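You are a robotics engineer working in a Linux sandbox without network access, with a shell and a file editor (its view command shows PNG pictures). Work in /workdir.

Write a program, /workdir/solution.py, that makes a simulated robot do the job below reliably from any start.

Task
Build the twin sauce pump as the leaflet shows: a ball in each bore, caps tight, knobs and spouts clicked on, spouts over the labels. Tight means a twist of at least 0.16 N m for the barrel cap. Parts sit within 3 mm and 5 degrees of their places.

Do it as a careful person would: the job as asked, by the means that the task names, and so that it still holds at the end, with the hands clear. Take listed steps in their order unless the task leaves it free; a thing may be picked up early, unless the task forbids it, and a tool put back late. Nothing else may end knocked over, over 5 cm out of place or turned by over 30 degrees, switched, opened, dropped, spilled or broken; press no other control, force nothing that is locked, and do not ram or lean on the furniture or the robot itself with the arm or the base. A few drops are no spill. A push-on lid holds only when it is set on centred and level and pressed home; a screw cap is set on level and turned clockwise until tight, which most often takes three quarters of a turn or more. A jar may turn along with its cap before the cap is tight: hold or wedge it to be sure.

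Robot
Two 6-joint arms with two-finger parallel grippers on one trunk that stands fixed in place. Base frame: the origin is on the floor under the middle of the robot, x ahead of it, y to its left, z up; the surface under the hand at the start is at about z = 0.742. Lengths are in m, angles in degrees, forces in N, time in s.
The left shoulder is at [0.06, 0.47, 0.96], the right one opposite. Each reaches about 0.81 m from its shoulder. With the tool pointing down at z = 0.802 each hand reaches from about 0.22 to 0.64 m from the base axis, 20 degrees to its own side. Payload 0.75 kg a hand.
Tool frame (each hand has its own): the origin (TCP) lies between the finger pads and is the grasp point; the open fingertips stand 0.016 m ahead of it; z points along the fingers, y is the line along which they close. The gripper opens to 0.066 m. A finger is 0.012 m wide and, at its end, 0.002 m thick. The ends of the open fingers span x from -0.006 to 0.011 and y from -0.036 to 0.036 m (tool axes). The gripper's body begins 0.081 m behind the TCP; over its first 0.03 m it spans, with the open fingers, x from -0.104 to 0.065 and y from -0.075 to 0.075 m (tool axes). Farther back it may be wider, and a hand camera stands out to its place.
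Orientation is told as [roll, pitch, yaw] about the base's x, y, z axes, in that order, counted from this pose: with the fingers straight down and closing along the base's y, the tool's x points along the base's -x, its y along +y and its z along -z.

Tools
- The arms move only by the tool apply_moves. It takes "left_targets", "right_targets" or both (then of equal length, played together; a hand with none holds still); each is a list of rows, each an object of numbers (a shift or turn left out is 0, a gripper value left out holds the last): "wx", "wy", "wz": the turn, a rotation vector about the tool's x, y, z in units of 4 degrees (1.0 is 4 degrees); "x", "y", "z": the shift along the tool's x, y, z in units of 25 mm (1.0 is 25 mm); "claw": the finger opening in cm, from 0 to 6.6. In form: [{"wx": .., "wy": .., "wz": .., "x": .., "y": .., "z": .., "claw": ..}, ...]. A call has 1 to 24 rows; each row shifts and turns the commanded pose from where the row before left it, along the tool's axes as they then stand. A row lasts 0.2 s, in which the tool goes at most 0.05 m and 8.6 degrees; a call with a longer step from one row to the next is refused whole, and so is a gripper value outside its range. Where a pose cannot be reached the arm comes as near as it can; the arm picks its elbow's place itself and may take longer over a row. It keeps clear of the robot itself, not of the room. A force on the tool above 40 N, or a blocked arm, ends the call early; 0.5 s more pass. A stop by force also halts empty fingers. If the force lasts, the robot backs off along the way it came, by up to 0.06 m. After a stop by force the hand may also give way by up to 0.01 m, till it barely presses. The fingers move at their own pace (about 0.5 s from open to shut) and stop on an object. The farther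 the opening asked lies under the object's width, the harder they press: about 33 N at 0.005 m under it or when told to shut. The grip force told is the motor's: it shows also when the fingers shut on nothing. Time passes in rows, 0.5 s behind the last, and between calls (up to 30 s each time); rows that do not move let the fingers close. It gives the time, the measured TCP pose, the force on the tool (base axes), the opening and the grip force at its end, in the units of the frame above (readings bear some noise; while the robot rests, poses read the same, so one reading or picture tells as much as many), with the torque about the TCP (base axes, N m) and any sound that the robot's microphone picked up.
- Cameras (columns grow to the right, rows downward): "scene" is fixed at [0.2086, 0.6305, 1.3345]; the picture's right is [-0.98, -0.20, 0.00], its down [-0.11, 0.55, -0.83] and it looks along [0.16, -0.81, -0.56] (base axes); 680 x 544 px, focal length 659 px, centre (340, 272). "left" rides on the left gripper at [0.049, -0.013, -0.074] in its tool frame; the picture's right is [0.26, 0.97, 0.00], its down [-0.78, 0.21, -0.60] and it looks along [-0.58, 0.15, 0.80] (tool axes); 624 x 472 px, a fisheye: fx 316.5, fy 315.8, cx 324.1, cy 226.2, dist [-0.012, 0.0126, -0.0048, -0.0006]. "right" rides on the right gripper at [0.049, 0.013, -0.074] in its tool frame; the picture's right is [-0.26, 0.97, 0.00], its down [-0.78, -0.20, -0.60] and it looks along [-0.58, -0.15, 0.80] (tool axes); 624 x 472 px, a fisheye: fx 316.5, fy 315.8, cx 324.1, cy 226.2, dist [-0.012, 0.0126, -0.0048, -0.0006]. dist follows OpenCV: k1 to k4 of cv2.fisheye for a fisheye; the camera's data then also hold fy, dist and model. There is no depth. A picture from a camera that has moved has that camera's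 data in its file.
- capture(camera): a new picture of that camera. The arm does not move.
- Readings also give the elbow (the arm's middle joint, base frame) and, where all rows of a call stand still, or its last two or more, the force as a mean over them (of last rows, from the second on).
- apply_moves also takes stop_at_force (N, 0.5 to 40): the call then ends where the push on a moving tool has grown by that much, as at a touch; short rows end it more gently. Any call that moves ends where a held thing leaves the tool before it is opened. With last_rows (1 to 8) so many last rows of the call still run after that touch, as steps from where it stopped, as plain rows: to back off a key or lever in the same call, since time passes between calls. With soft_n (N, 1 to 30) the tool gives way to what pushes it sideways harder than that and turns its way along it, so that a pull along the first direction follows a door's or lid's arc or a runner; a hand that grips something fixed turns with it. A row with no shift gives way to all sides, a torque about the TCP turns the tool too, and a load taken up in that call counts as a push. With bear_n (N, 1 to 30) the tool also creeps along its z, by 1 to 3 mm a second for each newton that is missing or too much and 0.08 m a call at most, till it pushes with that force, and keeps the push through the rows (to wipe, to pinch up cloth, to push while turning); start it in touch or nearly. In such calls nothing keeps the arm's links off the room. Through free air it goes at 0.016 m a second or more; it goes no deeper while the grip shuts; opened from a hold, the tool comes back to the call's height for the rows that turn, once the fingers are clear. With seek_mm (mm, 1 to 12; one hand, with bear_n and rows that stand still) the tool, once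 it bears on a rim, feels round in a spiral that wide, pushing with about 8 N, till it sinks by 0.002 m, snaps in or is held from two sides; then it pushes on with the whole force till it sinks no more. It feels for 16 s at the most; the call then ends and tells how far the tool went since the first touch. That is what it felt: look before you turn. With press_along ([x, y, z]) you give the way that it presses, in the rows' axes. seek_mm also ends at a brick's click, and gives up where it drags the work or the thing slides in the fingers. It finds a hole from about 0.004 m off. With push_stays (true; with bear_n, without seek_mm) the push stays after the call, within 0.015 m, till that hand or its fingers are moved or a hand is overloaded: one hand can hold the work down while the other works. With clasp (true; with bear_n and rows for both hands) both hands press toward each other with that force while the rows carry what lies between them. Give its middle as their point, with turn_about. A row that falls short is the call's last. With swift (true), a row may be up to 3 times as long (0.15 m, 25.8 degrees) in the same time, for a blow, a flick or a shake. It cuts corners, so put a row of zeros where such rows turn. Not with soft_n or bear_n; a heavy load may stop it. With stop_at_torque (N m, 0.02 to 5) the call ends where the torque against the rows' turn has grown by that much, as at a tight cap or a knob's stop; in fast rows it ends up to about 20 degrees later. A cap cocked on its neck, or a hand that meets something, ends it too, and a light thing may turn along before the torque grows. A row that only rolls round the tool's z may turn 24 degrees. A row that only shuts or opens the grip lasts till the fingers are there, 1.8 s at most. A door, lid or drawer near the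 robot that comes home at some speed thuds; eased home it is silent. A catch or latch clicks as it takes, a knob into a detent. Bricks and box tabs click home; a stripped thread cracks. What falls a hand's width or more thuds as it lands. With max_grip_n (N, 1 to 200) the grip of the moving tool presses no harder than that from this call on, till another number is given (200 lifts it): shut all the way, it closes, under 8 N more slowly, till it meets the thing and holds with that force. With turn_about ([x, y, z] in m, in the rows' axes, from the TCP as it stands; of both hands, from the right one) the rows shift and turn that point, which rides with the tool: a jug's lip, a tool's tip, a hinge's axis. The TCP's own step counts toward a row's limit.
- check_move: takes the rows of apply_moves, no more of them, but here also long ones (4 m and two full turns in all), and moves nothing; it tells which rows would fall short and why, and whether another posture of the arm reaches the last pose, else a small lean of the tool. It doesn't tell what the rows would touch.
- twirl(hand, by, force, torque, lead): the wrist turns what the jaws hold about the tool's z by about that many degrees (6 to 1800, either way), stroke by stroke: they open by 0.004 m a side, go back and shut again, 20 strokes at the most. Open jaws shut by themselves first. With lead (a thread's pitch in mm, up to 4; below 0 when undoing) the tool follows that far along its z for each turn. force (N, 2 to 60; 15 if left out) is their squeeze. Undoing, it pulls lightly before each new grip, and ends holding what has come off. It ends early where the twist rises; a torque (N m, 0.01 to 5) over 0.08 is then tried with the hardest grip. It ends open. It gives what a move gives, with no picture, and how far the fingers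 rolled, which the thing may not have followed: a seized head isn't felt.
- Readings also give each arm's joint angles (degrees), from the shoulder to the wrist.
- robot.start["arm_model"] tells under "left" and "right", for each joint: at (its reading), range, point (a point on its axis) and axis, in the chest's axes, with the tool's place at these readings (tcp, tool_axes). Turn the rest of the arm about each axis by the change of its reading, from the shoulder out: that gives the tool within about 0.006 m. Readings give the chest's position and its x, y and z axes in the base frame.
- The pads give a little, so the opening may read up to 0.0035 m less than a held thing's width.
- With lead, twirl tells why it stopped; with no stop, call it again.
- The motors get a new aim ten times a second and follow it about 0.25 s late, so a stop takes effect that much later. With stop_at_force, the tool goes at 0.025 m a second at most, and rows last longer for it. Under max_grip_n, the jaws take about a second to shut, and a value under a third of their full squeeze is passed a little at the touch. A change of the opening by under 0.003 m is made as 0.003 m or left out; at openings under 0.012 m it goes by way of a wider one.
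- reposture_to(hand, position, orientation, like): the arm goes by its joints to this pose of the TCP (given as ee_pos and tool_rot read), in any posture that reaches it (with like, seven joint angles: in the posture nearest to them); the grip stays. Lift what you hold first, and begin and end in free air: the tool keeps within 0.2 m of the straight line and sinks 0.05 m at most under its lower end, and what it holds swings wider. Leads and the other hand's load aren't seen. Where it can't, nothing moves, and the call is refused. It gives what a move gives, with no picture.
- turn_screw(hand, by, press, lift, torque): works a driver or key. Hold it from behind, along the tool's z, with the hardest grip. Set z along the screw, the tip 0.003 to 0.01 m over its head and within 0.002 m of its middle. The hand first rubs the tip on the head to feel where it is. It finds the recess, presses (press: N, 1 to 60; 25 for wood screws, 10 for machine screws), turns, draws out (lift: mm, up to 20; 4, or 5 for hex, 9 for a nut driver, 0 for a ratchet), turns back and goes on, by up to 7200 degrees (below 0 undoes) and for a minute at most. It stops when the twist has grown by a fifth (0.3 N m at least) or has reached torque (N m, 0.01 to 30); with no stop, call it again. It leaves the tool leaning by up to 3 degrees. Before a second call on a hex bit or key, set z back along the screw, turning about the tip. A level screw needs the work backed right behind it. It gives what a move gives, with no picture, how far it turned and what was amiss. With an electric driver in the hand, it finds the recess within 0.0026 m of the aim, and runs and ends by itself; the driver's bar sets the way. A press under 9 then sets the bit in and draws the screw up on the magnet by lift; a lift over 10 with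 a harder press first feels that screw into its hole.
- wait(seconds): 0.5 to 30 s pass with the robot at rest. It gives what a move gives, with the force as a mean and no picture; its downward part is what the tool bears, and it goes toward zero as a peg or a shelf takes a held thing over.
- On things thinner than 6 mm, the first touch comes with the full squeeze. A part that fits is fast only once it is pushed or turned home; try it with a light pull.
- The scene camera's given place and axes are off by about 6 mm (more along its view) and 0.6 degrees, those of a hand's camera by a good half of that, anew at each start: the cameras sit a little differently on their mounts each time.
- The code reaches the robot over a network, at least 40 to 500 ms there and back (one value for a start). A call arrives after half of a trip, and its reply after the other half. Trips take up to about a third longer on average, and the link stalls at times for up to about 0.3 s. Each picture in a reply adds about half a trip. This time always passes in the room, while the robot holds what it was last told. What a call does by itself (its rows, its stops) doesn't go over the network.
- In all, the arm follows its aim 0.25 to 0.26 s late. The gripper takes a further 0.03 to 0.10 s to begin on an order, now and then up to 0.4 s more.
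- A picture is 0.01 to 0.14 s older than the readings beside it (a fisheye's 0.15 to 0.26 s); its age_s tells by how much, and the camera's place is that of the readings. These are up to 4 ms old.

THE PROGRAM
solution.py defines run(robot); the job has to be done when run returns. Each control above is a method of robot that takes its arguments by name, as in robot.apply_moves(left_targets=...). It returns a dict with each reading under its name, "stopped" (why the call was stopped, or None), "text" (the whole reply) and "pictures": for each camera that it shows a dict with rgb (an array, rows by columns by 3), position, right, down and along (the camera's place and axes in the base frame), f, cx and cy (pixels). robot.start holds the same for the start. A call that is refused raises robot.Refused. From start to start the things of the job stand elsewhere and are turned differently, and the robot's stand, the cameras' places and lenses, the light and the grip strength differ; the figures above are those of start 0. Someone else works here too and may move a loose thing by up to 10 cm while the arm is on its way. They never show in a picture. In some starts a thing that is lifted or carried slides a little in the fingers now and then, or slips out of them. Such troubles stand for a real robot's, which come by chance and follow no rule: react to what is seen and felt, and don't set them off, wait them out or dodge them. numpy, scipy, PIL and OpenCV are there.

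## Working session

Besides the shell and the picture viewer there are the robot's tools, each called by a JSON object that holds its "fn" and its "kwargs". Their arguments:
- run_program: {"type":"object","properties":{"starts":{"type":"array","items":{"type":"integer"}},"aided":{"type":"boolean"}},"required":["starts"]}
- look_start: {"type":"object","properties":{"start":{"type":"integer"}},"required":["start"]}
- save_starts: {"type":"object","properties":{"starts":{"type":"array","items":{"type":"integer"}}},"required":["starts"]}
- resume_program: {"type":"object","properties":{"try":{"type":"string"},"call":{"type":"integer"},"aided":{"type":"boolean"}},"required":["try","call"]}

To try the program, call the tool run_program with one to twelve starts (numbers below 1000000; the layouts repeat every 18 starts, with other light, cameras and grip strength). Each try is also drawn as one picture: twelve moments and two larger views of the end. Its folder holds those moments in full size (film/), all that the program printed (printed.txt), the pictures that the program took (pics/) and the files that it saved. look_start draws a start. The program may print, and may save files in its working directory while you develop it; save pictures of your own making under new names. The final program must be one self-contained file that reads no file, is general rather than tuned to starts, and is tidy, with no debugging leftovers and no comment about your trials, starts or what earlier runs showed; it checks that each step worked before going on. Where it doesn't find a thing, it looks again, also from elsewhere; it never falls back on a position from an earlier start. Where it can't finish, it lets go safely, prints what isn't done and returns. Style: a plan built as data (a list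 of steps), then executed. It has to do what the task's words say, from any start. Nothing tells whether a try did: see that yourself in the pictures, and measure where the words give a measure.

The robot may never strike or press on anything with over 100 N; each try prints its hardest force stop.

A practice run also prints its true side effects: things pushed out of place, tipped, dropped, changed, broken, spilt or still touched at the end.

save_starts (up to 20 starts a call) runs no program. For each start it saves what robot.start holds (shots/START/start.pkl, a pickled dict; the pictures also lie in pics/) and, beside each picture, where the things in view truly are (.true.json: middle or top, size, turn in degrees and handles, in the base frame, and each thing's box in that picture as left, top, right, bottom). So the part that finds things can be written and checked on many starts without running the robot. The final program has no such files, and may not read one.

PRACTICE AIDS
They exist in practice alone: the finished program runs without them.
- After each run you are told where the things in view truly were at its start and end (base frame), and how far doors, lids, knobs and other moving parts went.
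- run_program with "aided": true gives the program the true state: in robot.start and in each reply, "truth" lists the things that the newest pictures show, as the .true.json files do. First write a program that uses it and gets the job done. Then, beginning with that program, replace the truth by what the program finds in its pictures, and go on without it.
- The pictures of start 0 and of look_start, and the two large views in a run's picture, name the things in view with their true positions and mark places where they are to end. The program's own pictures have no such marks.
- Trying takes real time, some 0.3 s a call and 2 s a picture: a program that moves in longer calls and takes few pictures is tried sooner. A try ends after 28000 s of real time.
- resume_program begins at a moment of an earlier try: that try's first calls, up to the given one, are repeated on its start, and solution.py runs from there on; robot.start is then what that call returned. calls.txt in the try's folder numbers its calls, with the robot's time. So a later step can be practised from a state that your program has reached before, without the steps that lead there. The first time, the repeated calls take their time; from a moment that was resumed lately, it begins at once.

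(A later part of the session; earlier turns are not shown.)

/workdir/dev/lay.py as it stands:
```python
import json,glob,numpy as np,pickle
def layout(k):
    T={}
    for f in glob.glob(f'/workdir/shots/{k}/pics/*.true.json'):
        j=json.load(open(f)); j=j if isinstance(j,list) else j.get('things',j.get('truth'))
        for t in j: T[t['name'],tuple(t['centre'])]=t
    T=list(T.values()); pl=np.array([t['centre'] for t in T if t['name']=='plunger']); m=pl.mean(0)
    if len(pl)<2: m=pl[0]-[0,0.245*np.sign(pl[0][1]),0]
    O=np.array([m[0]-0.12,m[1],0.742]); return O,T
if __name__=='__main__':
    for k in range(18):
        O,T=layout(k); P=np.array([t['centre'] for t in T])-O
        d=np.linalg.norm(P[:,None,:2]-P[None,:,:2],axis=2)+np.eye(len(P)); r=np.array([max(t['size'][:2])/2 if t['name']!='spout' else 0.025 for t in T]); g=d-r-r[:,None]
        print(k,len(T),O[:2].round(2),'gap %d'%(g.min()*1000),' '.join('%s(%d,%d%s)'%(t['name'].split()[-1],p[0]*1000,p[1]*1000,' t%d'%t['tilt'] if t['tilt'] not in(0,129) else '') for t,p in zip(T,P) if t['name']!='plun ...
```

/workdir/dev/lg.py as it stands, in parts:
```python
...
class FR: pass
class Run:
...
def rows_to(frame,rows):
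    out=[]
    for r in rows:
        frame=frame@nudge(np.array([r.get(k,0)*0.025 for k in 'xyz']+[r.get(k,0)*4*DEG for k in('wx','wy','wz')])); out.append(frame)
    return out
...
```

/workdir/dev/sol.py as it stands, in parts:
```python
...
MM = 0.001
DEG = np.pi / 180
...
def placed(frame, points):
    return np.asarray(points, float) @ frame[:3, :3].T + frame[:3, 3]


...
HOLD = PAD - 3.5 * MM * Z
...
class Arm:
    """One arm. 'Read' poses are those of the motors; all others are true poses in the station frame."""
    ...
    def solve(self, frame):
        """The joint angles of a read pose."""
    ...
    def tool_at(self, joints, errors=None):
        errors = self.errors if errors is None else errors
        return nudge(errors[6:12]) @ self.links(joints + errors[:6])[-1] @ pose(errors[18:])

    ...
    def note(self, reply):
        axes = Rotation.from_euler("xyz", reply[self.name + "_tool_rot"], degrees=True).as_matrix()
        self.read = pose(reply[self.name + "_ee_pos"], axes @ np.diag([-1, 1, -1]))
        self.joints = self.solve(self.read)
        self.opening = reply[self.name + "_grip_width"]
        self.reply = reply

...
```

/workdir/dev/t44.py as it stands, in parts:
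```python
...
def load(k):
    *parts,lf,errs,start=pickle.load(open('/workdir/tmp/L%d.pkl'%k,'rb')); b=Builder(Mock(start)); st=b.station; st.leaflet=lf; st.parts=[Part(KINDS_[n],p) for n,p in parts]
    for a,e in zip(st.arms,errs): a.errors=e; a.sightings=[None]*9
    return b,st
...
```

```bash
cd /workdir/dev && cat > s3.py <<'E'
# per-call trace: python3 s3.py run a b
from lg import *
import sys
R=Run(sys.argv[1]+'/'); a,b=map(int,sys.argv[2:4]); first=R.L['first']
def arm(h):
    r=FR(); r.start=R.L['start']; A=Arm(r,h); A.errors=R.L['snaps'][-1]['arms'][h=='right']['errors']
    if first: A.aim=R.L['snaps'][0]['arms'][h=='right']['aim']
    return A
A={h:arm(h) for h in('left','right')}; load={}
for i,(n,kw,d) in enumerate(R.calls):
    c=first+i+1
    for l in R.looks:
        if l['call']==c: load[l['hand']]=l['load']
    for h in A:
        if h+'_targets' in kw:
            q=A[h]; q.aim=rows_to(q.aim,kw[h+'_targets'])[-1]; q.note(d); J=q.solve(q.aim); T=q.tool; C=q.tool_at(J)
            if d['stopped']: q.aim=q.read
            if a<=c<=b: print(c,h[0],'.'.join(d['stack'][-2:]),'r%d'%len(kw[h+'_targets']),'hold',placed(T,HOLD)/MM,'cmd-',(placed(C,HOLD)-placed(T,HOLD))/MM,'dq',(J-q.joints)/DEG,'op %.1f'%(q.opening/MM),'F',np.array(d[h+'_ft_force']).round().astype(int),d.get('heard') or '',(d['stopped'] or '')[:60],('q',q.joints/DEG) if len(sys.argv)>4 else '')
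E
python3 s2.py 029_start3 5; python3 s3.py 029_start3 255 376 | cut -c1-170
```

```text
43 c176 r 5 take spout m0.79/0.79/0.79/0.37 n168 at [110.  -40.   24.9] tilt 129.4 yaw -169 d(1.4,8.0) err [-0.4  0.2  1.1] true tilt 129 turn -85.0
44 c179 r 5 take spout m0.81/0.81/0.81/0.42 n170 at [110.2 -40.2  24.6] tilt 129.5 yaw -169 d(0.4,0.2) err [-0.2 -0.   0.8] true tilt 129 turn -85.0
45 c194 r 5 hover spout m0.68/0.71 n119 at [-47.3 153.1  43.8] tilt 54.1 yaw -10 d(1.1,0.9) err [-0.5 -1.  -0.5] true tilt 54 turn -93.0 | pump m0.00 n0 [ 0.1 -0.1  0. ] y0.1
46 c211 l 5 take spout m0.78/0.60/0.51/0.50/0.77 n112 at [-49.8 151.3   0.5] tilt 0.6 yaw -42 d(1.8,3.4) err [ 0.2 -0.2  0.4] true tilt 0 turn -131.0
47 c214 l 5 take spout m0.78/0.78/0.59/0.59/0.78 n120 at [-49.9 151.1   0.8] tilt 1.1 yaw -41 d(0.1,1.1) err [-0.1  0.1  0.4] true tilt 0 turn -131.0
48 c229 l 5 hover spout m0.77/0.75 n87 at [-24.5  53.5  69.9] tilt 0.8 yaw 0 d(0.9,0.8) err [ 0.2  0.3 -0.1] true tilt 1 turn -90.0 | pump m0.90 n305 [-0.1 -0.1  0.3] y-0.1
49 c243 l 5 hover spout m0.22/0.78 n80 at [-24.1  50.8  76.6] tilt 15.2 yaw 1 d(3.6,15.0) err [ 0.   0.2 -0.5] true tilt 16 turn -90.0 | pump m0.89 n331 [-0.   0.2  0.2] y0.1
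50 c255 l 5 hover spout m0.89/0.88 n81 at [-21.2  49.4  74.1] tilt 0.5 yaw 0 d(0.2,0.7) err [ 0.2  0.2 -1. ] true tilt 1 turn -90.0 | pump m0.91 n361 [-0.2  0.3 -0.1] y0.1
51 c280 l 5 check pump m0.89 n407 [-0.9  0.6 -0. ] y0.2 | spout m0.39 n121 at [-21.2  50.8  37.2] tilt 0.2 yaw -0 d(2.9,0.3) err [-10.9   1.9 -12.9] true tilt 28 turn -90.0
52 c301 l 5 check pump m0.92 n400 [-0.8  0.6  0.1] y0.2 | spout m0.36 n120 at [-21.7  50.9  37.6] tilt 0.6 yaw -1 d(0.7,1.1) err [ -9.5  -0.1 -12.7] true tilt 24 turn -90.0
53 c304 l 5 check pump m0.91 n491 [-0.6  0.4  0.1] y0.2 | spout m0.43 n121 at [-21.4  50.6  39. ] tilt 0.2 yaw -2 d(1.1,2.4) err [ -9.    0.2 -11.1] true tilt 24 turn -90.0
54 c329 l 5 check pump m0.92 n402 [-0.7  0.5  0. ] y0.2 | spout m0.34 n121 at [-21.5  50.8  37. ] tilt 0.6 yaw -3 d(1.2,3.1) err [ -9.2   0.4 -13.2] true tilt 24 turn -90.0
55 c332 l 5 check pump m0.91 n493 [-0.8  0.2  0.1] y0.3 | spout m0.44 n121 at [-21.4  50.2  38.3] tilt 0.6 yaw -2 d(1.8,2.4) err [ -9.   -0.1 -11.8] true tilt 24 turn -90.0
56 c354 l 5 check pump m0.90 n450 [-0.7  0.5  0.1] y0.2 | spout m0.37 n120 at [-22.1  51.   39.8] tilt 0.1 yaw -2 d(0.6,2.4) err [-10.8   0.6 -10.3] true tilt 24 turn -87.0
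256 l insert.approach r2 hold [-18.4  49.8  89.9] cmd- [ 0.1 -0.6  7.4] dq [ 0.  -1.1  0.4 -0.2 -0.3 -0. ] op 30.0 F [  6 -12  -4]   
257 l approach.lower r3 hold [-18.4  50.1  76.1] cmd- [-1.4  2.  -5.8] dq [-0.   0.5  0.2  0.  -0.1 -0.3] op 30.0 F [ 2 -1  4]   
258 l approach.lower r2 hold [-18.2  49.5  67.7] cmd- [-1.6  2.6 -5. ] dq [-0.   0.4  0.3 -0.  -0.  -0.1] op 30.0 F [ 1 -2  4]   
259 l approach.lower r2 hold [-18.   49.8  65.8] cmd- [-1.8  2.3 -6.3] dq [-0.   0.6  0.3  0.  -0.2 -0.2] op 30.0 F [ 1 -2  5]   
260 l approach.lower r2 hold [-18.3  50.   64.6] cmd- [-1.6  2.1 -6.4] dq [-0.   0.6  0.3 -0.  -0.2 -0. ] op 30.0 F [ 2 -2  4]   
261 l approach.trim r4 hold [-18.8  50.   64.2] cmd- [-1.   0.5 -2.4] dq [-0.   0.2  0.2 -0.1 -0.2 -0.4] op 30.0 F [-1  2  1]   
262 l approach.trim r4 hold [-19.5  50.4  64.2] cmd- [-0.3 -0.7 -0.6] dq [ 0.   0.   0.1 -0.2 -0.4 -0.3] op 30.0 F [-5  7  0]   
263 l insert.lower r2 hold [-19.   49.3  62.4] cmd- [-2.3  3.1 -9.5] dq [-0.   0.9  0.5  0.1 -0.5 -0.6] op 30.0 F [-2  4  9]   
264 l insert.lower r2 hold [-17.6  48.8  61.1] cmd- [ -3.7   3.6 -13.2] dq [-0.2  1.2  0.7  0.3 -0.8 -1. ] op 30.0 F [-3  5 15]   
265 l insert.lower r2 hold [-15.1  47.6  58.2] cmd- [ -6.2   4.8 -15.3] dq [-0.3  1.3  0.9  0.1 -0.6 -1.1] op 30.0 F [-3  4 15]   
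266 l insert.lower r2 hold [-12.2  47.6  54. ] cmd- [ -9.1   4.8 -15.9] dq [-0.6  1.3  0.9 -0.  -0.3 -1. ] op 30.0 F [ 0  3 15]   
267 l insert.lower r2 hold [-12.2  47.6  54. ] cmd- [ -9.1   4.8 -17.7] dq [-0.6  1.5  1.   0.  -0.5 -1.1] op 30.0 F [-2  3 16]   
268 l insert.lower r2 hold [-12.1  47.5  53.9] cmd- [ -9.2   5.  -19.3] dq [-0.6  1.7  1.   0.1 -0.8 -1.2] op 30.0 F [-5  9 20]   
269 l insert.lower r2 hold [-11.8  47.4  53.7] cmd- [ -9.5   5.  -20.7] dq [-0.5  1.9  1.  -0.1 -0.8 -0.9] op 30.0 F [-3  6 23]   
270 l insert.lower r2 hold [-11.7  47.3  53.6] cmd- [ -9.6   5.1 -22. ] dq [-0.5  2.   1.1 -0.1 -1.  -1. ] op 30.0 F [-4  8 24]   
271 l insert.lower r2 hold [-11.7  47.3  53.7] cmd- [ -9.6   5.2 -23.4] dq [-0.6  2.2  1.   0.  -1.1 -1. ] op 30.0 F [-4  9 26]   
272 l insert.lower r2 hold [-11.8  47.3  53.5] cmd- [-6.  -1.8 -0.8] dq [-0.6 -0.1  0.3 -0.4 -0.  -0.4] op 30.0 F [1 3 2]   
273 l press.bear r5 hold [-12.6  48.6  53.9] cmd- [-16.3   9.9 -14.6] dq [-0.9  0.8  1.4 -1.1  1.4  0.4] op 30.0 F [ 7 -7  4]   
274 l press.bear r5 hold [-13.2  49.4  53.8] cmd- [-18.6  12.4 -19.4] dq [-0.8  1.2  1.7 -1.4  1.4  0.7] op 30.0 F [  9 -10   8]   
275 l press.bear r5 hold [-13.4  49.6  53.6] cmd- [-21.4  15.4 -24.5] dq [-1.1  1.7  2.  -0.9  1.6  0.5] op 30.0 F [10 -8 12]   
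276 l press.bear r5 hold [-13.6  50.   53.5] cmd- [-23.9  18.6 -29.6] dq [-1.1  2.1  2.3 -1.   1.7  0.8] op 30.0 F [ 9 -7 16]   
277 l press.bear r5 hold [-14.2  49.3  53.7] cmd- [-6.2 -0.8  4.1] dq [-0.8 -0.8  0.5  0.2  0.5  0.1] op 30.0 F [ 4 -5 -6]   
278 l release.jaws r4 hold [-19.3  47.8  53.4] cmd- [-1.   0.7  4.4] dq [-0.1 -0.8  0.5  0.3  0.1 -0.2] op 42.0 F [ 4 -7 -3]   
279 l release.rise r9 hold [-20.6  49.9 109.8] cmd- [ 0.2 -4.  12.1] dq [-0.2 -1.1 -0.5 -0.1  0.3 -0.1] op 42.0 F [ 0  1 -6]   
281 l press_on_top.go r7 hold [-22.4  49.5 107.1] cmd- [-0.4 -0.2 -2.8] dq [ 0.   0.4 -0.2 -0.2  0.1 -0.5] op 42.0 F [-7 11  0]   
282 l press_on_top.jaws r4 hold [-22.5  49.2 107. ] cmd- [-0.3  0.1 -2.7] dq [ 0.   0.4 -0.1 -0.   0.1 -0.4] op 19.9 F [-3  4  1]   
283 l press_on_top.approach r2 hold [-23.1  50.  105.2] cmd- [ 0.5 -0.  -2.6] dq [-0.   0.3 -0.   0.1 -0.2 -0.4] op 19.9 F [-7 10  0]   
284 l approach.lower r3 hold [-22.9  50.1  93.6] cmd- [-1.4  2.4 -6.3] dq [-0.   0.5  0.5  0.1 -0.3 -0.3] op 19.9 F [ 2 -1  3]   
285 l approach.lower r2 hold [-22.5  50.1  87.2] cmd- [-1.7  2.5 -6.4] dq [-0.   0.4  0.5  0.1 -0.3 -0.4] op 19.9 F [ 0 -3  4]   
286 l approach.lower r2 hold [-22.6  49.9  84.4] cmd- [-1.7  2.7 -6.6] dq [-0.   0.4  0.6  0.1 -0.4 -0.3] op 19.9 F [ 1 -2  4]   
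287 l approach.trim r4 hold [-21.8  50.5  83.5] cmd- [-1.1  1.2 -2. ] dq [-0.   0.   0.3 -0.  -0.1 -0.5] op 19.9 F [-3  6 -1]   
288 l press_on_top.lower r2 hold [-21.7  50.6  80.5] cmd- [-2.2  2.6 -6.7] dq [-0.   0.4  0.6 -0.1 -0.4 -0.2] op 19.9 F [ 1 -2  4]   
289 l press_on_top.lower r2 hold [-21.6  50.4  76.3] cmd- [-2.3  2.8 -6.5] dq [-0.   0.4  0.7 -0.1 -0.4 -0.1] op 19.9 F [ 1 -2  5]   
290 l press_on_top.lower r2 hold [-21.3  50.4  72.9] cmd- [-2.6  2.9 -7.1] dq [-0.   0.5  0.7 -0.  -0.4 -0.2] op 19.9 F [ 1 -2  6]   
291 l press_on_top.lower r2 hold [-21.1  49.9  72.5] cmd- [ -2.8   3.4 -10.7] dq [-0.   0.8  0.8 -0.1 -0.8  0.1] op 20.4 F [ 2 -4 13]   
292 l press_on_top.lower r2 hold [-21.1  49.8  72.5] cmd- [ -2.9   3.5 -14.7] dq [-0.   1.2  0.9 -0.1 -1.1  0.2] op 20.9 F [ 0 -2 18]   
293 l press_on_top.lower r2 hold [-21.3  50.1  72.5] cmd- [ 1.  -2.4  7.7] dq [-0.  -0.9  0.  -0.1 -0.1 -0.1] op 20.4 F [ 0  0 -3]   
294 l press.bear r5 hold [-21.3  50.6  72.2] cmd- [ -6.9  10.1 -19. ] dq [-0.   1.6  1.3  0.1  0.1  0. ] op 20.4 F [ 4 -7 16]   
295 l press.bear r5 hold [-21.3  50.6  72.3] cmd- [ -8.5  13.3 -25.4] dq [-0.   2.1  1.6  0.2 -0.   0. ] op 20.4 F [-3  4 21]   
296 l press.bear r5 hold [-21.2  50.7  72.3] cmd- [-10.3  16.5 -31.2] dq [-0.   2.7  1.9  0.2 -0.  -0. ] op 20.4 F [ 0  0 28]   
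297 l press.bear r5 hold [-21.2  50.7  72.4] cmd- [-11.7  19.2 -35.9] dq [ 0.   3.1  2.2  0.3 -0.  -0. ] op 20.4 F [-2  4 30]   
298 l press.bear r5 hold [-21.1  50.7  72.4] cmd- [-13.3  21.9 -40.4] dq [ 0.1  3.5  2.5  0.2 -0.1  0. ] op 20.4 F [ 0  2 34]   
299 l press.bear r5 hold [-23.   50.4  73.1] cmd- [ 0.1 -0.5  2. ] dq [ 0.  -0.4  0.3 -0.1 -0.3 -0.1] op 19.9 F [ 0 -2  0]   
300 l press_on_top.rise r7 hold [-23.5  50.5 115. ] cmd- [ 0.8 -3.2 12.5] dq [-0.1 -1.3 -0.3 -0.1  0.2 -0.2] op 19.9 F [ 1  0 -7]   
302 l recover.jaws r4 hold [-23.3  50.3 115.8] cmd- [ 0.7 -3.  11.7] dq [-0.1 -1.3 -0.2 -0.1  0.  -0.2] op 31.9 F [ 0  0 -5]   
303 l recover.rise r10 hold [-22.9  50.2 185.2] cmd- [-0.6 -1.6 12.3] dq [-0.1 -1.5  0.1 -0.2 -0.2 -0.2] op 31.9 F [ 1  0 -7]   
305 l press_on_top.go r6 hold [-22.2  48.2 104.8] cmd- [-1.1  4.7 -5.2] dq [ 0.2 -0.1  1.2  0.1 -0.6 -0.2] op 31.9 F [ 1 -3  3]   
306 l press_on_top.jaws r4 hold [-22.4  48.7 103.3] cmd- [-0.9  4.2 -3.6] dq [ 0.2 -0.3  1.2  0.1 -0.7 -0.2] op 19.9 F [-2  2  3]   
307 l press_on_top.approach r2 hold [-23.1  50.5 100.5] cmd- [ 0.   4.  -1.1] dq [ 0.2 -0.6  1.2  0.1 -0.7  0.1] op 19.9 F [ 3 -7  2]   
308 l approach.lower r3 hold [-22.3  50.8  95.9] cmd- [-0.9  3.7 -6.4] dq [ 0.2  0.2  1.   0.  -0.7  0.1] op 19.9 F [ 1 -2  4]   
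309 l approach.lower r2 hold [-21.5  51.5  88.3] cmd- [-1.7  3.1 -6.5] dq [ 0.   0.3  0.9  0.  -0.6 -0. ] op 19.9 F [ 1 -3  4]   
310 l approach.lower r2 hold [-21.7  51.6  84.9] cmd- [-1.5  3.1 -7. ] dq [ 0.1  0.4  0.8  0.  -0.6  0. ] op 19.9 F [ 0 -3  4]   
311 l approach.trim r4 hold [-21.3  51.1  83.8] cmd- [-1.   1.1 -2.1] dq [-0.  -0.1  0.7 -0.1 -0.6 -0.8] op 19.9 F [-2  1  1]   
312 l approach.trim r4 hold [-21.1  50.8  82.1] cmd- [-1.2  0.1  1.5] dq [-0.  -0.3  0.3 -0.3 -0.  -0.4] op 19.9 F [ 3 -5 -1]   
313 l approach.trim r4 hold [-22.1  51.3  82.4] cmd- [-0.6 -1.1  2.2] dq [ 0.  -0.3  0.2 -0.3 -0.2 -0.3] op 19.9 F [-1  1 -1]   
314 l approach.trim r4 hold [-22.6  49.4  82.4] cmd- [ 0.3 -0.1  2.7] dq [-0.  -0.4  0.2  0.1 -0.1 -0.5] op 19.9 F [ 1  0 -2]   
315 l approach.trim r4 hold [-21.2  50.4  82.5] cmd- [-0.5 -0.3  2.8] dq [-0.  -0.4  0.1 -0.1  0.1 -0.1] op 19.9 F [ 0  0 -2]   
316 l press_on_top.lower r2 hold [-20.6  50.3  79.9] cmd- [-3.   2.6 -6. ] dq [-0.1  0.5  0.4  0.1 -0.  -0.3] op 19.9 F [ 0 -2  4]   
317 l press_on_top.lower r2 hold [-20.5  50.6  75.7] cmd- [-3.1  2.3 -5.7] dq [-0.2  0.4  0.5  0.1 -0.2 -0.4] op 19.9 F [ 1 -2  4]   
318 l press_on_top.lower r2 hold [-20.5  50.2  72.7] cmd- [-3.2  2.7 -6.7] dq [-0.1  0.5  0.5  0.  -0.1 -0.4] op 20.2 F [ 3 -5  8]   
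319 l press_on_top.lower r2 hold [-20.5  50.1  72.7] cmd- [ -3.2   2.9 -10.7] dq [-0.1  0.8  0.7  0.  -0.7 -0.3] op 20.4 F [-1  1 12]   
320 l press_on_top.lower r2 hold [-20.3  49.8  72.7] cmd- [ -3.4   3.2 -14.7] dq [-0.1  1.2  0.8  0.  -1.1 -0.1] op 21.1 F [-1 -1 19]   
321 l press_on_top.lower r3 hold [-20.5  50.2  72.7] cmd- [ 0.4 -2.9  8.6] dq [-0.1 -0.9 -0.1 -0.1  0.1 -0.1] op 20.2 F [ 0  0 -5]   
322 l press.bear r5 hold [-20.8  51.6  72.2] cmd- [ -7.5   9.2 -19. ] dq [-0.2  1.7  1.   0.1  0.2 -0.1] op 20.4 F [ 3 -6 17]   
323 l press.bear r5 hold [-20.8  51.5  72.2] cmd- [ -9.1  12.5 -25.5] dq [-0.1  2.3  1.3  0.   0.3 -0.1] op 20.4 F [ 0  2 22]   
324 l press.bear r5 hold [-20.7  51.6  72.3] cmd- [-11.1  15.8 -31.4] dq [-0.   2.8  1.7  0.   0.2 -0. ] op 20.4 F [-2  5 25]   
325 l press.bear r5 hold [-20.7  51.6  72.3] cmd- [-12.5  18.4 -35.9] dq [-0.   3.2  2.   0.   0.2 -0. ] op 20.4 F [-1 -1 31]   
326 l press.bear r5 hold [-20.7  51.4  72.3] cmd- [-14.   21.4 -40.6] dq [-0.   3.7  2.2  0.2  0.3 -0.2] op 19.9 F [-4  5 32]   
327 l press.bear r5 hold [-20.8  50.7  74.7] cmd- [-2.  -1.2  0.4] dq [-0.2 -0.1  0.1 -0.2 -0.1 -0.3] op 19.7 F [-2  3  0]   
328 l press_on_top.rise r7 hold [-22.7  51.3 114. ] cmd- [ 0.2 -4.5 11.7] dq [-0.2 -1.2 -0.3 -0.2 -0.1 -0.2] op 19.7 F [ 1 -1 -6]   
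330 l recover.jaws r4 hold [-23.1  50.5 114.6] cmd- [ 0.6 -3.7 11.1] dq [-0.2 -1.2 -0.2  0.  -0.1 -0.2] op 31.7 F [ 2 -3 -7]   
331 l recover.rise r10 hold [-22.9  49.8 182.6] cmd- [-0.4 -1.9 13. ] dq [-0.2 -1.4 -0.1  0.1 -0.1 -0.4] op 31.7 F [ 1 -1 -7]   
333 l press_on_top.go r6 hold [-22.7  49.6 105.2] cmd- [-2.7  1.6 -5.8] dq [-0.1  0.2  0.8 -0.2 -0.5 -0.1] op 31.7 F [ 2 -2  4]   
334 l press_on_top.jaws r4 hold [-23.4  49.4 104.5] cmd- [-2.   1.8 -5. ] dq [-0.1  0.2  0.7  0.1 -0.4 -0.2] op 19.7 F [-1  1  3]   
335 l press_on_top.approach r2 hold [-23.2  49.5 104. ] cmd- [-1.8  2.1 -5.1] dq [-0.1  0.3  0.6  0.2 -0.3 -0.2] op 19.7 F [-1  2  3]   
336 l approach.lower r3 hold [-23.2  49.3  93. ] cmd- [-1.6  2.6 -5.8] dq [-0.1  0.2  0.9  0.2 -0.7 -0.2] op 19.7 F [ 2 -2  4]   
337 l approach.lower r2 hold [-23.3  50.9  84.3] cmd- [-1.4  1.1 -3.3] dq [-0.1  0.3  0.2  0.  -0.  -0.3] op 19.7 F [ 2 -3  2]   
338 l approach.trim r4 hold [-22.8  51.5  83.7] cmd- [ 0.1 -1.5  1.1] dq [-0.1 -0.1 -0.1 -0.1 -0.2 -0.5] op 19.7 F [-3  4  0]   
339 l approach.trim r4 hold [-21.8  49.8  83.8] cmd- [ 0.1 -1.6  2.9] dq [-0.1 -0.3 -0.  -0.1 -0.1 -0.2] op 19.7 F [0 0 0]   
340 l press_on_top.lower r2 hold [-20.9  48.1  82.9] cmd- [-2.2  2.3 -5.9] dq [-0.1  0.5  0.3  0.  -0.  -0.3] op 19.7 F [-1  2  3]   
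341 l press_on_top.lower r2 hold [-21.2  48.8  79. ] cmd- [-1.8  1.7 -6. ] dq [-0.1  0.4  0.6  0.  -0.5 -0.3] op 19.7 F [0 0 4]   
342 l press_on_top.lower r2 hold [-20.8  48.   75.2] cmd- [-2.3  2.6 -6.2] dq [-0.   0.3  0.7 -0.  -0.4 -0.3] op 19.7 F [ 1 -2  4]   
343 l press_on_top.lower r2 hold [-20.2  47.6  73.6] cmd- [-2.7  3.1 -8.5] dq [-0.   0.5  0.9 -0.  -0.7 -0.2] op 20.2 F [ 0 -1 12]   
344 l press_on_top.lower r2 hold [-20.1  47.4  73.6] cmd- [ -2.8   3.5 -12.5] dq [-0.   0.9  0.9 -0.1 -1.  -0.1] op 20.6 F [ 1 -2 17]   
345 l press_on_top.lower r2 hold [-19.9  47.1  73.7] cmd- [ -2.9   3.8 -16.6] dq [ 0.   1.4  1.  -0.1 -1.4 -0.1] op 21.1 F [-2  2 21]   
346 l press_on_top.lower r3 hold [-20.2  47.4  73.6] cmd- [ 0.9 -2.3  7.8] dq [-0.  -0.9 -0.  -0.  -0.1 -0. ] op 19.9 F [ 1 -1 -4]   
347 l press.bear r5 hold [-20.   50.   73.1] cmd- [ -6.9   9.3 -19.7] dq [-0.1  1.8  0.9 -0.   0.3 -0.1] op 19.7 F [-1  0 18]   
348 l press.bear r5 hold [-20.   50.1  73.1] cmd- [ -8.7  12.4 -26.1] dq [-0.   2.4  1.2  0.   0.2 -0.1] op 19.7 F [ 0 -1 25]   
349 l press.bear r5 hold [-20.   50.3  73.1] cmd- [-10.5  15.6 -32. ] dq [ 0.   3.   1.6 -0.1  0.2  0.1] op 19.7 F [ 1 -2 30]   
350 l press.bear r5 hold [-19.9  50.5  73.1] cmd- [-12.2  18.1 -36.7] dq [ 0.   3.3  2.  -0.1  0.  -0. ] op 19.7 F [-4  4 32]   
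351 l press.bear r5 hold [-20.2  50.1  72.8] cmd- [-13.3  21.2 -41.1] dq [0.1 3.7 2.2 0.1 0.1 0. ] op 19.9 F [-1 -1  1]  stopped in row 5 (left hand): the force on the to
352 l recover.jaws r4 hold [-19.5  50.6  72.6] cmd- [-0.7 -0.5  0.2] dq [-0.  -0.  -0.  -0.3  0.   0.1] op 31.9 F [ 3 -5  1]   
353 l recover.rise r10 hold [-20.1  50.8 139.3] cmd- [ 0.1 -3.1 11.2] dq [-0.1 -1.3 -0.  -0.2 -0.2  0.1] op 31.9 F [ 0  0 -6]   
355 l press_on_top.go r5 hold [-23.5  50.  104.6] cmd- [-1.2  2.2 -7.7] dq [ 0.1  0.5  0.8 -0.2 -0.8  0.3] op 31.9 F [ 1 -1  4]   
356 l press_on_top.jaws r4 hold [-24.   49.7 103.8] cmd- [-0.7  2.5 -7. ] dq [ 0.1  0.4  0.8  0.  -0.7  0.2] op 19.9 F [0 0 4]   
357 l press_on_top.approach r2 hold [-23.6  50.7 100.9] cmd- [ 0.   1.8 -4.1] dq [ 0.1  0.2  0.5 -0.  -0.4  0.2] op 19.9 F [ 3 -5  3]   
358 l approach.lower r3 hold [-23.2  50.3  93.6] cmd- [-0.2  2.6 -6.9] dq [ 0.2  0.6  0.4 -0.  -0.4  0.2] op 19.9 F [ 1 -2  4]   
359 l approach.lower r2 hold [-22.7  50.7  87.6] cmd- [-0.6  2.4 -7.4] dq [ 0.1  0.6  0.5  0.  -0.5  0.1] op 19.9 F [ 1 -1  5]   
360 l approach.lower r2 hold [-22.4  51.1  83.8] cmd- [-0.9  2.1 -7. ] dq [ 0.1  0.5  0.5 -0.  -0.6  0.2] op 19.9 F [ 0 -2  4]   
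361 l approach.trim r4 hold [-21.1  50.2  82.6] cmd- [-0.8  1.1 -2. ] dq [ 0.1  0.2  0.1 -0.2  0.1  0.1] op 19.9 F [ 1 -1  1]   
362 l approach.trim r4 hold [-21.4  50.1  82.6] cmd- [-0.7  0.6 -0.1] dq [ 0.   0.  -0.  -0.1  0.3 -0.4] op 19.9 F [ 2 -3 -1]   
363 l approach.trim r4 hold [-22.2  51.6  82.6] cmd- [-0.1 -0.8  0.8] dq [ 0.  -0.  -0.1 -0.2 -0.  -0. ] op 19.9 F [-2  3 -2]   
364 l approach.trim r4 hold [-22.2  51.5  82.8] cmd- [ 0.2 -1.8  1.1] dq [ 0.  -0.1 -0.  -0.3 -0.3 -0.3] op 19.9 F [-5  7 -2]   
365 l approach.trim r4 hold [-21.3  49.7  82.9] cmd- [-0.4 -0.9  1.3] dq [ 0.  -0.2  0.  -0.4 -0.1  0.1] op 19.9 F [ 0  0 -1]   
366 l press_on_top.lower r2 hold [-21.5  49.2  79.8] cmd- [-2.1  2.5 -7. ] dq [ 0.   0.6  0.3 -0.2 -0.1 -0. ] op 19.9 F [ 1 -3  5]   
367 l press_on_top.lower r2 hold [-21.4  49.   75.8] cmd- [-2.   2.9 -7. ] dq [ 0.   0.6  0.5 -0.1 -0.2 -0. ] op 19.9 F [ 1 -2  4]   
368 l press_on_top.lower r2 hold [-21.4  48.8  73.2] cmd- [-2.   3.2 -8.4] dq [ 0.   0.7  0.5 -0.  -0.3 -0.1] op 20.2 F [ 1 -2  9]   
369 l press_on_top.lower r2 hold [-21.4  46.1  70.5] cmd- [-1.9  6.1 -9.6] dq [ 0.2  0.6  0.9  0.1 -0.3 -0. ] op 19.9 F [ 0 -3  5]   
370 l press_on_top.lower r2 hold [-21.6  45.8  69.6] cmd- [ -1.7   6.5 -12.7] dq [ 0.2  1.   0.9  0.1 -0.5 -0.1] op 20.2 F [ 1 -2  9]   
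371 l press_on_top.lower r2 hold [-21.3  45.4  69.1] cmd- [ -1.8   7.1 -16.2] dq [ 0.3  1.4  1.   0.1 -0.7  0. ] op 20.6 F [ 1 -2 16]   
372 l press_on_top.lower r2 hold [-21.7  45.3  69. ] cmd- [2.3 1.3 4.4] dq [ 0.3 -0.5  0.  -0.   0.2  0.2] op 20.9 F [  5 -10  -3]   
373 l press.bear r5 hold [-33.6  49.9  55.2] cmd- [ 6.5 11.3 -8.4] dq [ 1.2  0.7  0.6  0.6 -0.  -0.2] op 19.9 F [ 0 -1 -2]  stopped in row 4 (left hand): the held thing l
374 l recover.jaws r4 hold [-31.5  50.5  55.8] cmd- [-2.2 -0.6 -0.6] dq [-0.2  0.   0.1 -0.   0.  -0. ] op 31.9 F [ 0 -2 -4]   
375 l recover.rise r10 hold [-29.9  49.1 129.9] cmd- [-3.1 -1.6  2.9] dq [-0.4 -0.3 -0.1 -0.   0.4  0. ] op 31.9 F [ 1 -1 -6]   
376 l finish.park r16 hold [-88.5 415.3 269. ] cmd- [-0.3 -0.5  1.3] dq [-1.9  0.9 -0.9  1.8  1.3 -1.5] op 31.9 F [ 6 -2  0]   
```

```bash
cd /workdir/dev && python3 s2.py 029_start9 5 6 8 9 10; python3 s3.py 029_start9 668 700 q| cut -c1-220
```

```text
43 c180 l 5 take spout m0.81/0.81/0.71/0.36 n162 at [-129.3  243.3   24.7] tilt 129.0 yaw 171 d(1.5,3.3) err [-0.   0.9  1. ] true tilt 129 turn -105.0
44 c195 l 5 hover spout m0.78/0.78 n98 at [-130.3  205.1   56.4] tilt 129.1 yaw -65 d(0.7,0.5) err [-0.4 -0.7 -0.3] true tilt 129 turn 18.0 | pump m0.83 n35 [-0.   1.2 -0. ] y0.2
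45 c207 l 5 take spout m0.84/0.84/0.86/0.60 n91 at [-128.   204.9   24.4] tilt 129.9 yaw -66 d(2.9,9.1) err [0.9 0.2 0.9] true tilt 129 turn 20.0
46 c224 l 5 hover spout m0.80/0.78 n88 at [-111.7  236.6   47.9] tilt 52.4 yaw 65 d(0.5,0.9) err [ 0.6 -0.6 -0.1] true tilt 53 turn -22.0 | pump m0.00 n0 [0.2 0.1 0. ] y0.0
47 c239 l 5 take spout m0.91/0.66/0.59/0.55/0.89 n110 at [-109.8  228.8    0.2] tilt 0.2 yaw 34 d(1.7,4.1) err [ 1.  -0.4  0.1] true tilt 0 turn -56.0
48 c242 l 5 take spout m0.86/0.86/0.61/0.61/0.87 n120 at [-110.1  228.7    0.2] tilt 0.0 yaw 34 d(0.1,0.1) err [ 0.8 -0.6  0.1] true tilt 0 turn -56.0
49 c256 l 5 hover spout m0.73/0.78 n86 at [-21.3  54.1  68. ] tilt 1.1 yaw -0 d(1.3,1.0) err [ 0.1 -0.2 -1.2] true tilt 1 turn -90.0 | pump m0.88 n318 [ 0.3 -0.1  0.1] y-0.0
50 c274 l 5 check pump m0.92 n386 [ 0.3 -0.1 -0.1] y-0.1 | spout m0.81 n120 at [-20.7  49.8  37.1] tilt 0.0 yaw 0 d(0.9,0.3) err [ 0.6 -0.2 -2.1] true tilt 0 turn -89.0
51 c277 l 6 take spout m0.86/0.86/0.86/0.82 n131 at [-106.3 -141.3   24.4] tilt 127.8 yaw 6 d(1.3,3.6) err [0.3 0.3 0.9] true tilt 129 turn 89.0
52 c292 l 6 hover spout m0.83/0.86 n83 at [-99.4 236.4  46.4] tilt 56.3 yaw 64 d(1.0,0.9) err [ 0.7 -0.3 -0.4] true tilt 57 turn -9.0 | pump m0.00 n0 [ 0.3 -0.1  0. ] y-0.1
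53 c308 l 6 take spout m0.89/0.63/0.66/0.55/0.89 n111 at [-95.8 244.7   0.3] tilt 0.0 yaw 35 d(0.1,0.1) err [0.2 0.3 0.1] true tilt 0 turn -55.0
54 c311 l 6 take spout m0.84/0.86/0.61/0.62/0.85 n120 at [-95.5 244.8   0.3] tilt 1.1 yaw 35 d(1.2,5.3) err [ 0.2  0.1 -0.1] true tilt 0 turn -55.0
55 c327 l 6 hover spout m0.76/0.75 n87 at [-20.2 -48.3  67. ] tilt 0.9 yaw -0 d(1.1,0.7) err [-0.  -0.5 -0.3] true tilt 1 turn -90.0 | pump m0.90 n343 [ 0.2 -0.   0.4] y0.0
56 c345 l 6 hover spout m0.31/0.70 n79 at [-22.8 -50.2  74.4] tilt 14.8 yaw 2 d(3.4,14.9) err [ 0.2  0.3 -0.8] true tilt 15 turn -89.0 | pump m0.91 n347 [-0.1  0.2  0.4] y-0.4
57 c361 l 6 check pump m0.92 n450 [-0.6  0.3  0.1] y-0.5 | spout m0.79 n121 at [-21.9 -49.5  36.9] tilt 0.4 yaw 0 d(1.1,0.7) err [ 0.5  0.3 -2.2] true tilt 0 turn -90.0
58 c364 l 8 take plunger m0.57/0.57 n175 at [119.  244.8  13. ] tilt 0.6 d(1.4,0.6) err [-0.4 -0.6  0.5] true tilt 0
59 c382 l 8 hover plunger m0.56/0.80 n123 at [ 22.6  51.4 113.4] tilt 2.3 d(3.0,2.5) err [-2.8  1.6  3.8] true tilt 1 | pump m0.92 n367 [-0.7  0.1 -0.1] y-0.5
60 c412 l 8 hover plunger m0.75/0.81 n122 at [ 24.2  51.2 111.1] tilt 0.3 d(2.9,0.3) err [-2.5  1.5  5.6] true tilt 2 | pump m0.91 n361 [-0.4 -0.1  0. ] y-0.5
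61 c435 l 8 hover plunger m0.71/0.78 n123 at [ 23.4  51.2 114.6] tilt 0.6 d(4.5,0.8) err [-3.6  2.6  5.1] true tilt 3 | pump m0.91 n365 [-0.3  0.  -0.1] y-0.5
62 c468 l 8 hover plunger m0.39/0.48 n126 at [ 16.   54.2 111.5] tilt 1.9 d(2.0,0.3) err [ -3.1   1.8 -39. ] true tilt 1 | pump m0.94 n355 [-0.5  0.2  0.1] y-0.5
63 c490 l 8 check pump m0.91 n361 [-0.2  0.1 -0.1] y-0.5 | plunger m0.54 n175 at [23.9 50.8 32.8] tilt 0.3 d(3.2,0.3) err [-1.   1.   2.3] true tilt 0
64 c494 r 9 take plunger m0.58/0.54 n169 at [ 119.7 -244.8   12.6] tilt 0.5 d(0.7,0.5) err [-0.9  0.1  0.1] true tilt 0
65 c511 r 9 hover plunger m0.53/0.53 n146 at [ 25.8 -47.2 111. ] tilt 2.9 d(2.7,3.1) err [-0.7 -0.9  0.4] true tilt 1 | pump m0.87 n271 [-0.5  0.7  0.1] y-0.5
66 c528 r 9 hover plunger m0.56/0.54 n147 at [ 25.9 -48.7 107.7] tilt 0.9 d(2.2,0.9) err [ 0.  -0.  -0.8] true tilt 2 | pump m0.90 n274 [-0.6  0.7  0.1] y-0.5
67 c553 r 9 check pump m0.88 n315 [-0.8  0.3 -0. ] y-0.4 | plunger m0.53 n173 at [ 24.4 -49.7  29.9] tilt 0.4 d(0.5,0.4) err [ 0.4 -0.2 -0.6] true tilt 0
68 c557 l 10 take cap m0.87/0.89 n131 at [120.1  51.1  -0.4] tilt 0.0 d(0.1,0.0) err [ 0.1 -0.7  0.1] true tilt 0
69 c571 l 10 hover cap m0.66/0.68 n99 at [ 23.1  50.3 171.2] tilt 0.8 d(0.3,0.5) err [ 0.3  0.5 -0.3] true tilt 1 | pump m0.90 n336 [-0.5 -0.   0.1] y-0.5
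70 c600 l 10 check pump m0.91 n244 [-0.6  0.1 -0.1] y-0.4 | cap m0.82 n118 at [25.1 49.9 79.2] tilt 0.5 d(0.9,0.5) err [ 0.1  0.2 -1.3] true tilt 0
71 c604 l 10 tighten pump m0.97 n194 [-0.4  0.5 -0. ] y-0.6
72 c642 l 10 tighten pump m0.91 n152 [-0.1  0.1 -0.1] y-0.5
73 c676 l 10 tighten pump m0.94 n143 [-0.4  0.6  0.2] y-0.6
74 c703 l 10 tighten pump m0.95 n209 [-0.2  0.6  0. ] y-0.8
75 c728 l 10 tighten pump m0.93 n184 [ 0.2  0.5 -0.1] y-0.7
76 c749 l 10 tighten pump m0.95 n187 [ 0.1  0.2 -0.1] y-0.8
668 l tighten.stroke r4 hold [28.1 52.5 80.1] cmd- [ -7.9   3.4 -12.4] dq [-0.2  0.8  1.2 -0.2 -0.3  0.2] op 43.8 F [ 3 -4 11]   ('q', array([-39.8,  45.4,  72.5,  -0.5,  63.8, 106.9]))
669 l tighten.stroke r5 hold [28.7 51.5 80. ] cmd- [ -8.6   4.  -12.8] dq [-0.2  0.8  1.3 -0.2 -0.3  0.4] op 43.8 F [ 8 -7 15]   ('q', array([-39.8,  45.4,  72.5,  -0.4,  63.8, 121.8]))
670 l tighten.stroke r5 hold [28.7 50.7 79.9] cmd- [ -8.6   4.  -12.8] dq [-0.2  0.9  1.2 -0.2 -0.2  0.5] op 43.8 F [ 8 -8 14]   ('q', array([-39.8,  45.3,  72.6,  -0.4,  63.7, 136.7]))
671 l tighten.stroke r4 hold [28.7 49.7 79.8] cmd- [ -8.7   4.1 -12.8] dq [-0.2  0.9  1.2 -0.2 -0.1  0.5] op 43.8 F [ 7 -6 13]   ('q', array([-39.9,  45.3,  72.6,  -0.4,  63.6, 151.6]))
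672 l tighten.bear r5 hold [28.5 49.6 79.8] cmd- [ 0.3 -2.3  7.5] dq [-0.1 -1.   0.1 -0.3 -0.1  0.3] op 43.8 F [ 4 -4 -6]   ('q', array([-39.9,  45.3,  72.6,  -0.4,  63.6, 151.8]))
673 l tighten.jaws r4 hold [27.9 50.3 79.9] cmd- [ 0.9 -3.   7.4] dq [-0.2 -0.9  0.1 -0.1 -0.3 -0.1] op 61.8 F [-2  1 -4]   ('q', array([-39.8,  45.3,  72.7,  -0.7,  63.8, 152.1]))
674 l screw_on.tighten r24 hold [ 24.   52.  105.2] cmd- [-0.2 -2.2  8.8] dq [-0.1 -1.3  0.4 -0.2 -0.3 -0.5] op 61.8 F [ 12 -10  -1]   ('q', array([-39.6,  43. ,  71.3,  -0.6,  66.7, -20. ]))
675 l screw_on.tighten r20 hold [ 26.1  48.4 104.1] cmd- [-0.4 -4.1  9. ] dq [-0.3 -1.1  0.1 -0.2 -0.2 -0.4] op 61.8 F [ 12 -10  -2]   ('q', array([ -39.7,   42.9,   71.8,   -0.5,   66.7, -147.7]))
677 l grasp.jaws r4 hold [ 25.9  48.4 104.3] cmd- [-0.2 -4.1  8.8] dq [-0.3 -1.1  0.1 -0.2 -0.2 -0.2] op 57.6 F [ 6 -6 -2]   ('q', array([ -39.8,   42.9,   71.8,   -0.5,   66.7, -147.8]))
678 l grasp.approach r2 hold [ 25.9  48.4 104.5] cmd- [-0.2 -4.1  8.6] dq [-0.3 -1.1  0.1 -0.2 -0.3 -0.2] op 57.6 F [ 7 -6 -3]   ('q', array([ -39.8,   42.8,   71.8,   -0.5,   66.7, -147.8]))
679 l approach.lower r2 hold [ 25.5  48.1 102.3] cmd- [-2.1 -1.9 -5.5] dq [-0.3  0.6  0.1 -0.2 -0.4 -0.2] op 57.6 F [ 2 -2  4]   ('q', array([ -39.8,   43. ,   72.1,   -0.6,   66.2, -147.8]))
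680 l approach.lower r2 hold [25.  48.6 98.3] cmd- [-1.7 -2.3 -4.2] dq [-0.3  0.4  0.1 -0.2 -0.5 -0.2] op 57.6 F [0 1 4]   ('q', array([ -39.8,   43.3,   72.3,   -0.5,   65.9, -147.8]))
681 l approach.trim r4 hold [25.1 47.5 98.1] cmd- [ 0.4 -3.8 -0.1] dq [-0.3  0.  -0.  -0.1 -0.7 -0.8] op 57.6 F [-4  4  1]   ('q', array([ -39.8,   43.3,   72.3,   -0.8,   65.7, -147.2]))
682 l grasp.lower r3 hold [26.7 46.  89.3] cmd- [-2.4 -1.2 -4.1] dq [-0.3  0.3  0.4 -0.  -0.6 -0.5] op 57.6 F [ 2 -2  4]   ('q', array([ -39.8,   44.3,   72.4,   -0.9,   64.2, -147.5]))
683 l grasp.lower r2 hold [26.6 46.2 84.9] cmd- [-2.4 -1.4 -4.8] dq [-0.3  0.4  0.4 -0.  -0.6 -0.5] op 57.6 F [ 2 -2  5]   ('q', array([ -39.8,   44.7,   72.7,   -0.9,   63.6, -147.4]))
684 l grasp.lower r2 hold [27.  46.  81.6] cmd- [-2.8 -1.2 -3.8] dq [-0.3  0.1  0.6 -0.1 -0.7 -0.5] op 57.6 F [ 1 -1  5]   ('q', array([ -39.8,   45.1,   72.7,   -0.8,   63.3, -147.5]))
685 l shut.jaws r4 hold [26.8 45.9 81.3] cmd- [-2.5 -1.1 -3.5] dq [-0.2  0.2  0.4 -0.2 -0.5 -0.2] op 43.8 F [-3  2  5]   ('q', array([ -39.8,   45.1,   72.8,   -0.8,   63.2, -147.8]))
686 l stroke.bear r5 hold [26.9 46.  81.3] cmd- [ -8.1   5.2 -13. ] dq [-0.1  0.9  1.1 -0.1  0.1 -0.1] op 43.8 F [ 0 -1 12]   ('q', array([ -39.8,   45.1,   72.7,   -0.7,   63.3, -147.8]))
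687 l tighten.stroke r5 hold [25.2 45.6 81.2] cmd- [ -7.    5.5 -12.7] dq [ 0.   1.   1.  -0.2  0.   0.7] op 43.8 F [-2  1 12]   ('q', array([ -39.9,   45.1,   72.8,   -0.6,   63.3, -133.6]))
688 l tighten.stroke r5 hold [24.  45.7 81. ] cmd- [ -6.2   5.6 -12.8] dq [ 0.1  1.   1.  -0.1 -0.   0.5] op 43.8 F [ 7 -7 15]   ('q', array([ -39.9,   45. ,   72.9,   -0.7,   63.2, -118.3]))
689 l tighten.stroke r5 hold [23.2 45.9 81. ] cmd- [ -5.9   6.  -12.9] dq [ 0.1  1.   1.   0.  -0.1  0.2] op 43.8 F [ 6 -6 15]   ('q', array([ -39.9,   45.1,   72.8,   -0.8,   63.3, -103.1]))
690 l tighten.stroke r4 hold [22.1 46.6 80.9] cmd- [ -5.4   5.9 -12.7] dq [ 0.1  1.   1.  -0.  -0.3  0.6] op 43.8 F [ 1 -2 13]   ('q', array([-39.9,  45.1,  72.8,  -0.7,  63.4, -88.4]))
691 l tighten.stroke r5 hold [21.4 47.5 80.7] cmd- [ -5.    5.6 -12.5] dq [ 0.1  1.   0.9 -0.  -0.2  0.6] op 43.8 F [ 1 -1 14]   ('q', array([-39.9,  45.1,  72.9,  -0.7,  63.4, -73.4]))
692 l tighten.stroke r5 hold [20.8 48.8 80.5] cmd- [ -4.7   5.  -12.4] dq [ 0.2  1.   0.8 -0.1 -0.3  0.5] op 43.5 F [ 1 -3 13]   ('q', array([-39.9,  45.1,  73. ,  -0.6,  63.4, -58.3]))
693 l tighten.stroke r4 hold [20.5 49.9 80.3] cmd- [ -4.4   4.7 -12.3] dq [ 0.1  1.   0.9  0.  -0.5  1.3] op 43.5 F [-5  3 12]   ('q', array([-39.9,  45.1,  72.9,  -0.8,  63.6, -44.1]))
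694 l tighten.stroke r5 hold [20.3 51.1 80. ] cmd- [ -3.9   4.1 -12. ] dq [ 0.1  1.1  0.7 -0.  -0.4  2. ] op 43.5 F [-1 -1 15]   ('q', array([-39.8,  45.1,  73. ,  -0.8,  63.5, -29.8]))
695 l tighten.stroke r5 hold [20.4 52.5 78.2] cmd- [ -3.6   3.5 -10.4] dq [-0.1  0.9  0.7  0.2 -0.5  4.4] op 44.4 F [-1 -1 13]   ('q', array([-39.7,  45.3,  73. ,  -1. ,  63.5, -17.2]))
696 l tighten.bear r5 hold [20.2 52.5 78.3] cmd- [ 3.5 -4.2  7.4] dq [-0.2 -0.8 -0.1  0.  -0.7  3.6] op 44.4 F [-8  4 -5]   ('q', array([-39.7,  45.3,  73. ,  -1. ,  63.5, -16.5]))
697 l tighten.jaws r4 hold [19.9 52.7 78.4] cmd- [ 3.8 -4.4  7.3] dq [-0.2 -0.8 -0.1  0.2 -0.9  3.3] op 61.5 F [-4  3  0]   ('q', array([-39.7,  45.3,  72.9,  -1.1,  63.7, -16.2]))
698 l recover.jaws r4 hold [20.5 52.9 78.4] cmd- [ 3.2 -4.6  7.3] dq [-0.2 -0.8 -0.1  0.  -0.7  3.4] op 65.4 F [ 3 -2  1]   ('q', array([-39.7,  45.3,  73. ,  -1. ,  63.5, -16.2]))
699 l recover.rise r10 hold [ 22.6  51.4 148.8] cmd- [ 1.  -2.5 14.4] dq [-0.2 -2.7  1.6 -0.  -2.2  3.3] op 65.4 F [ 0  0 -7]   ('q', array([-39.7,  40.8,  66.4,  -0.9,  75.4, -16.2]))
700 l tighten.jaws r4 hold [ 22.8  51.3 149.5] cmd- [ 0.7 -2.4 13.7] dq [-0.2 -2.6  1.7 -0.1 -2.2  3.3] op 61.5 F [ 2 -3 -6]   ('q', array([-39.7,  40.7,  66.3,  -0.8,  75.4, -16.3]))
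```

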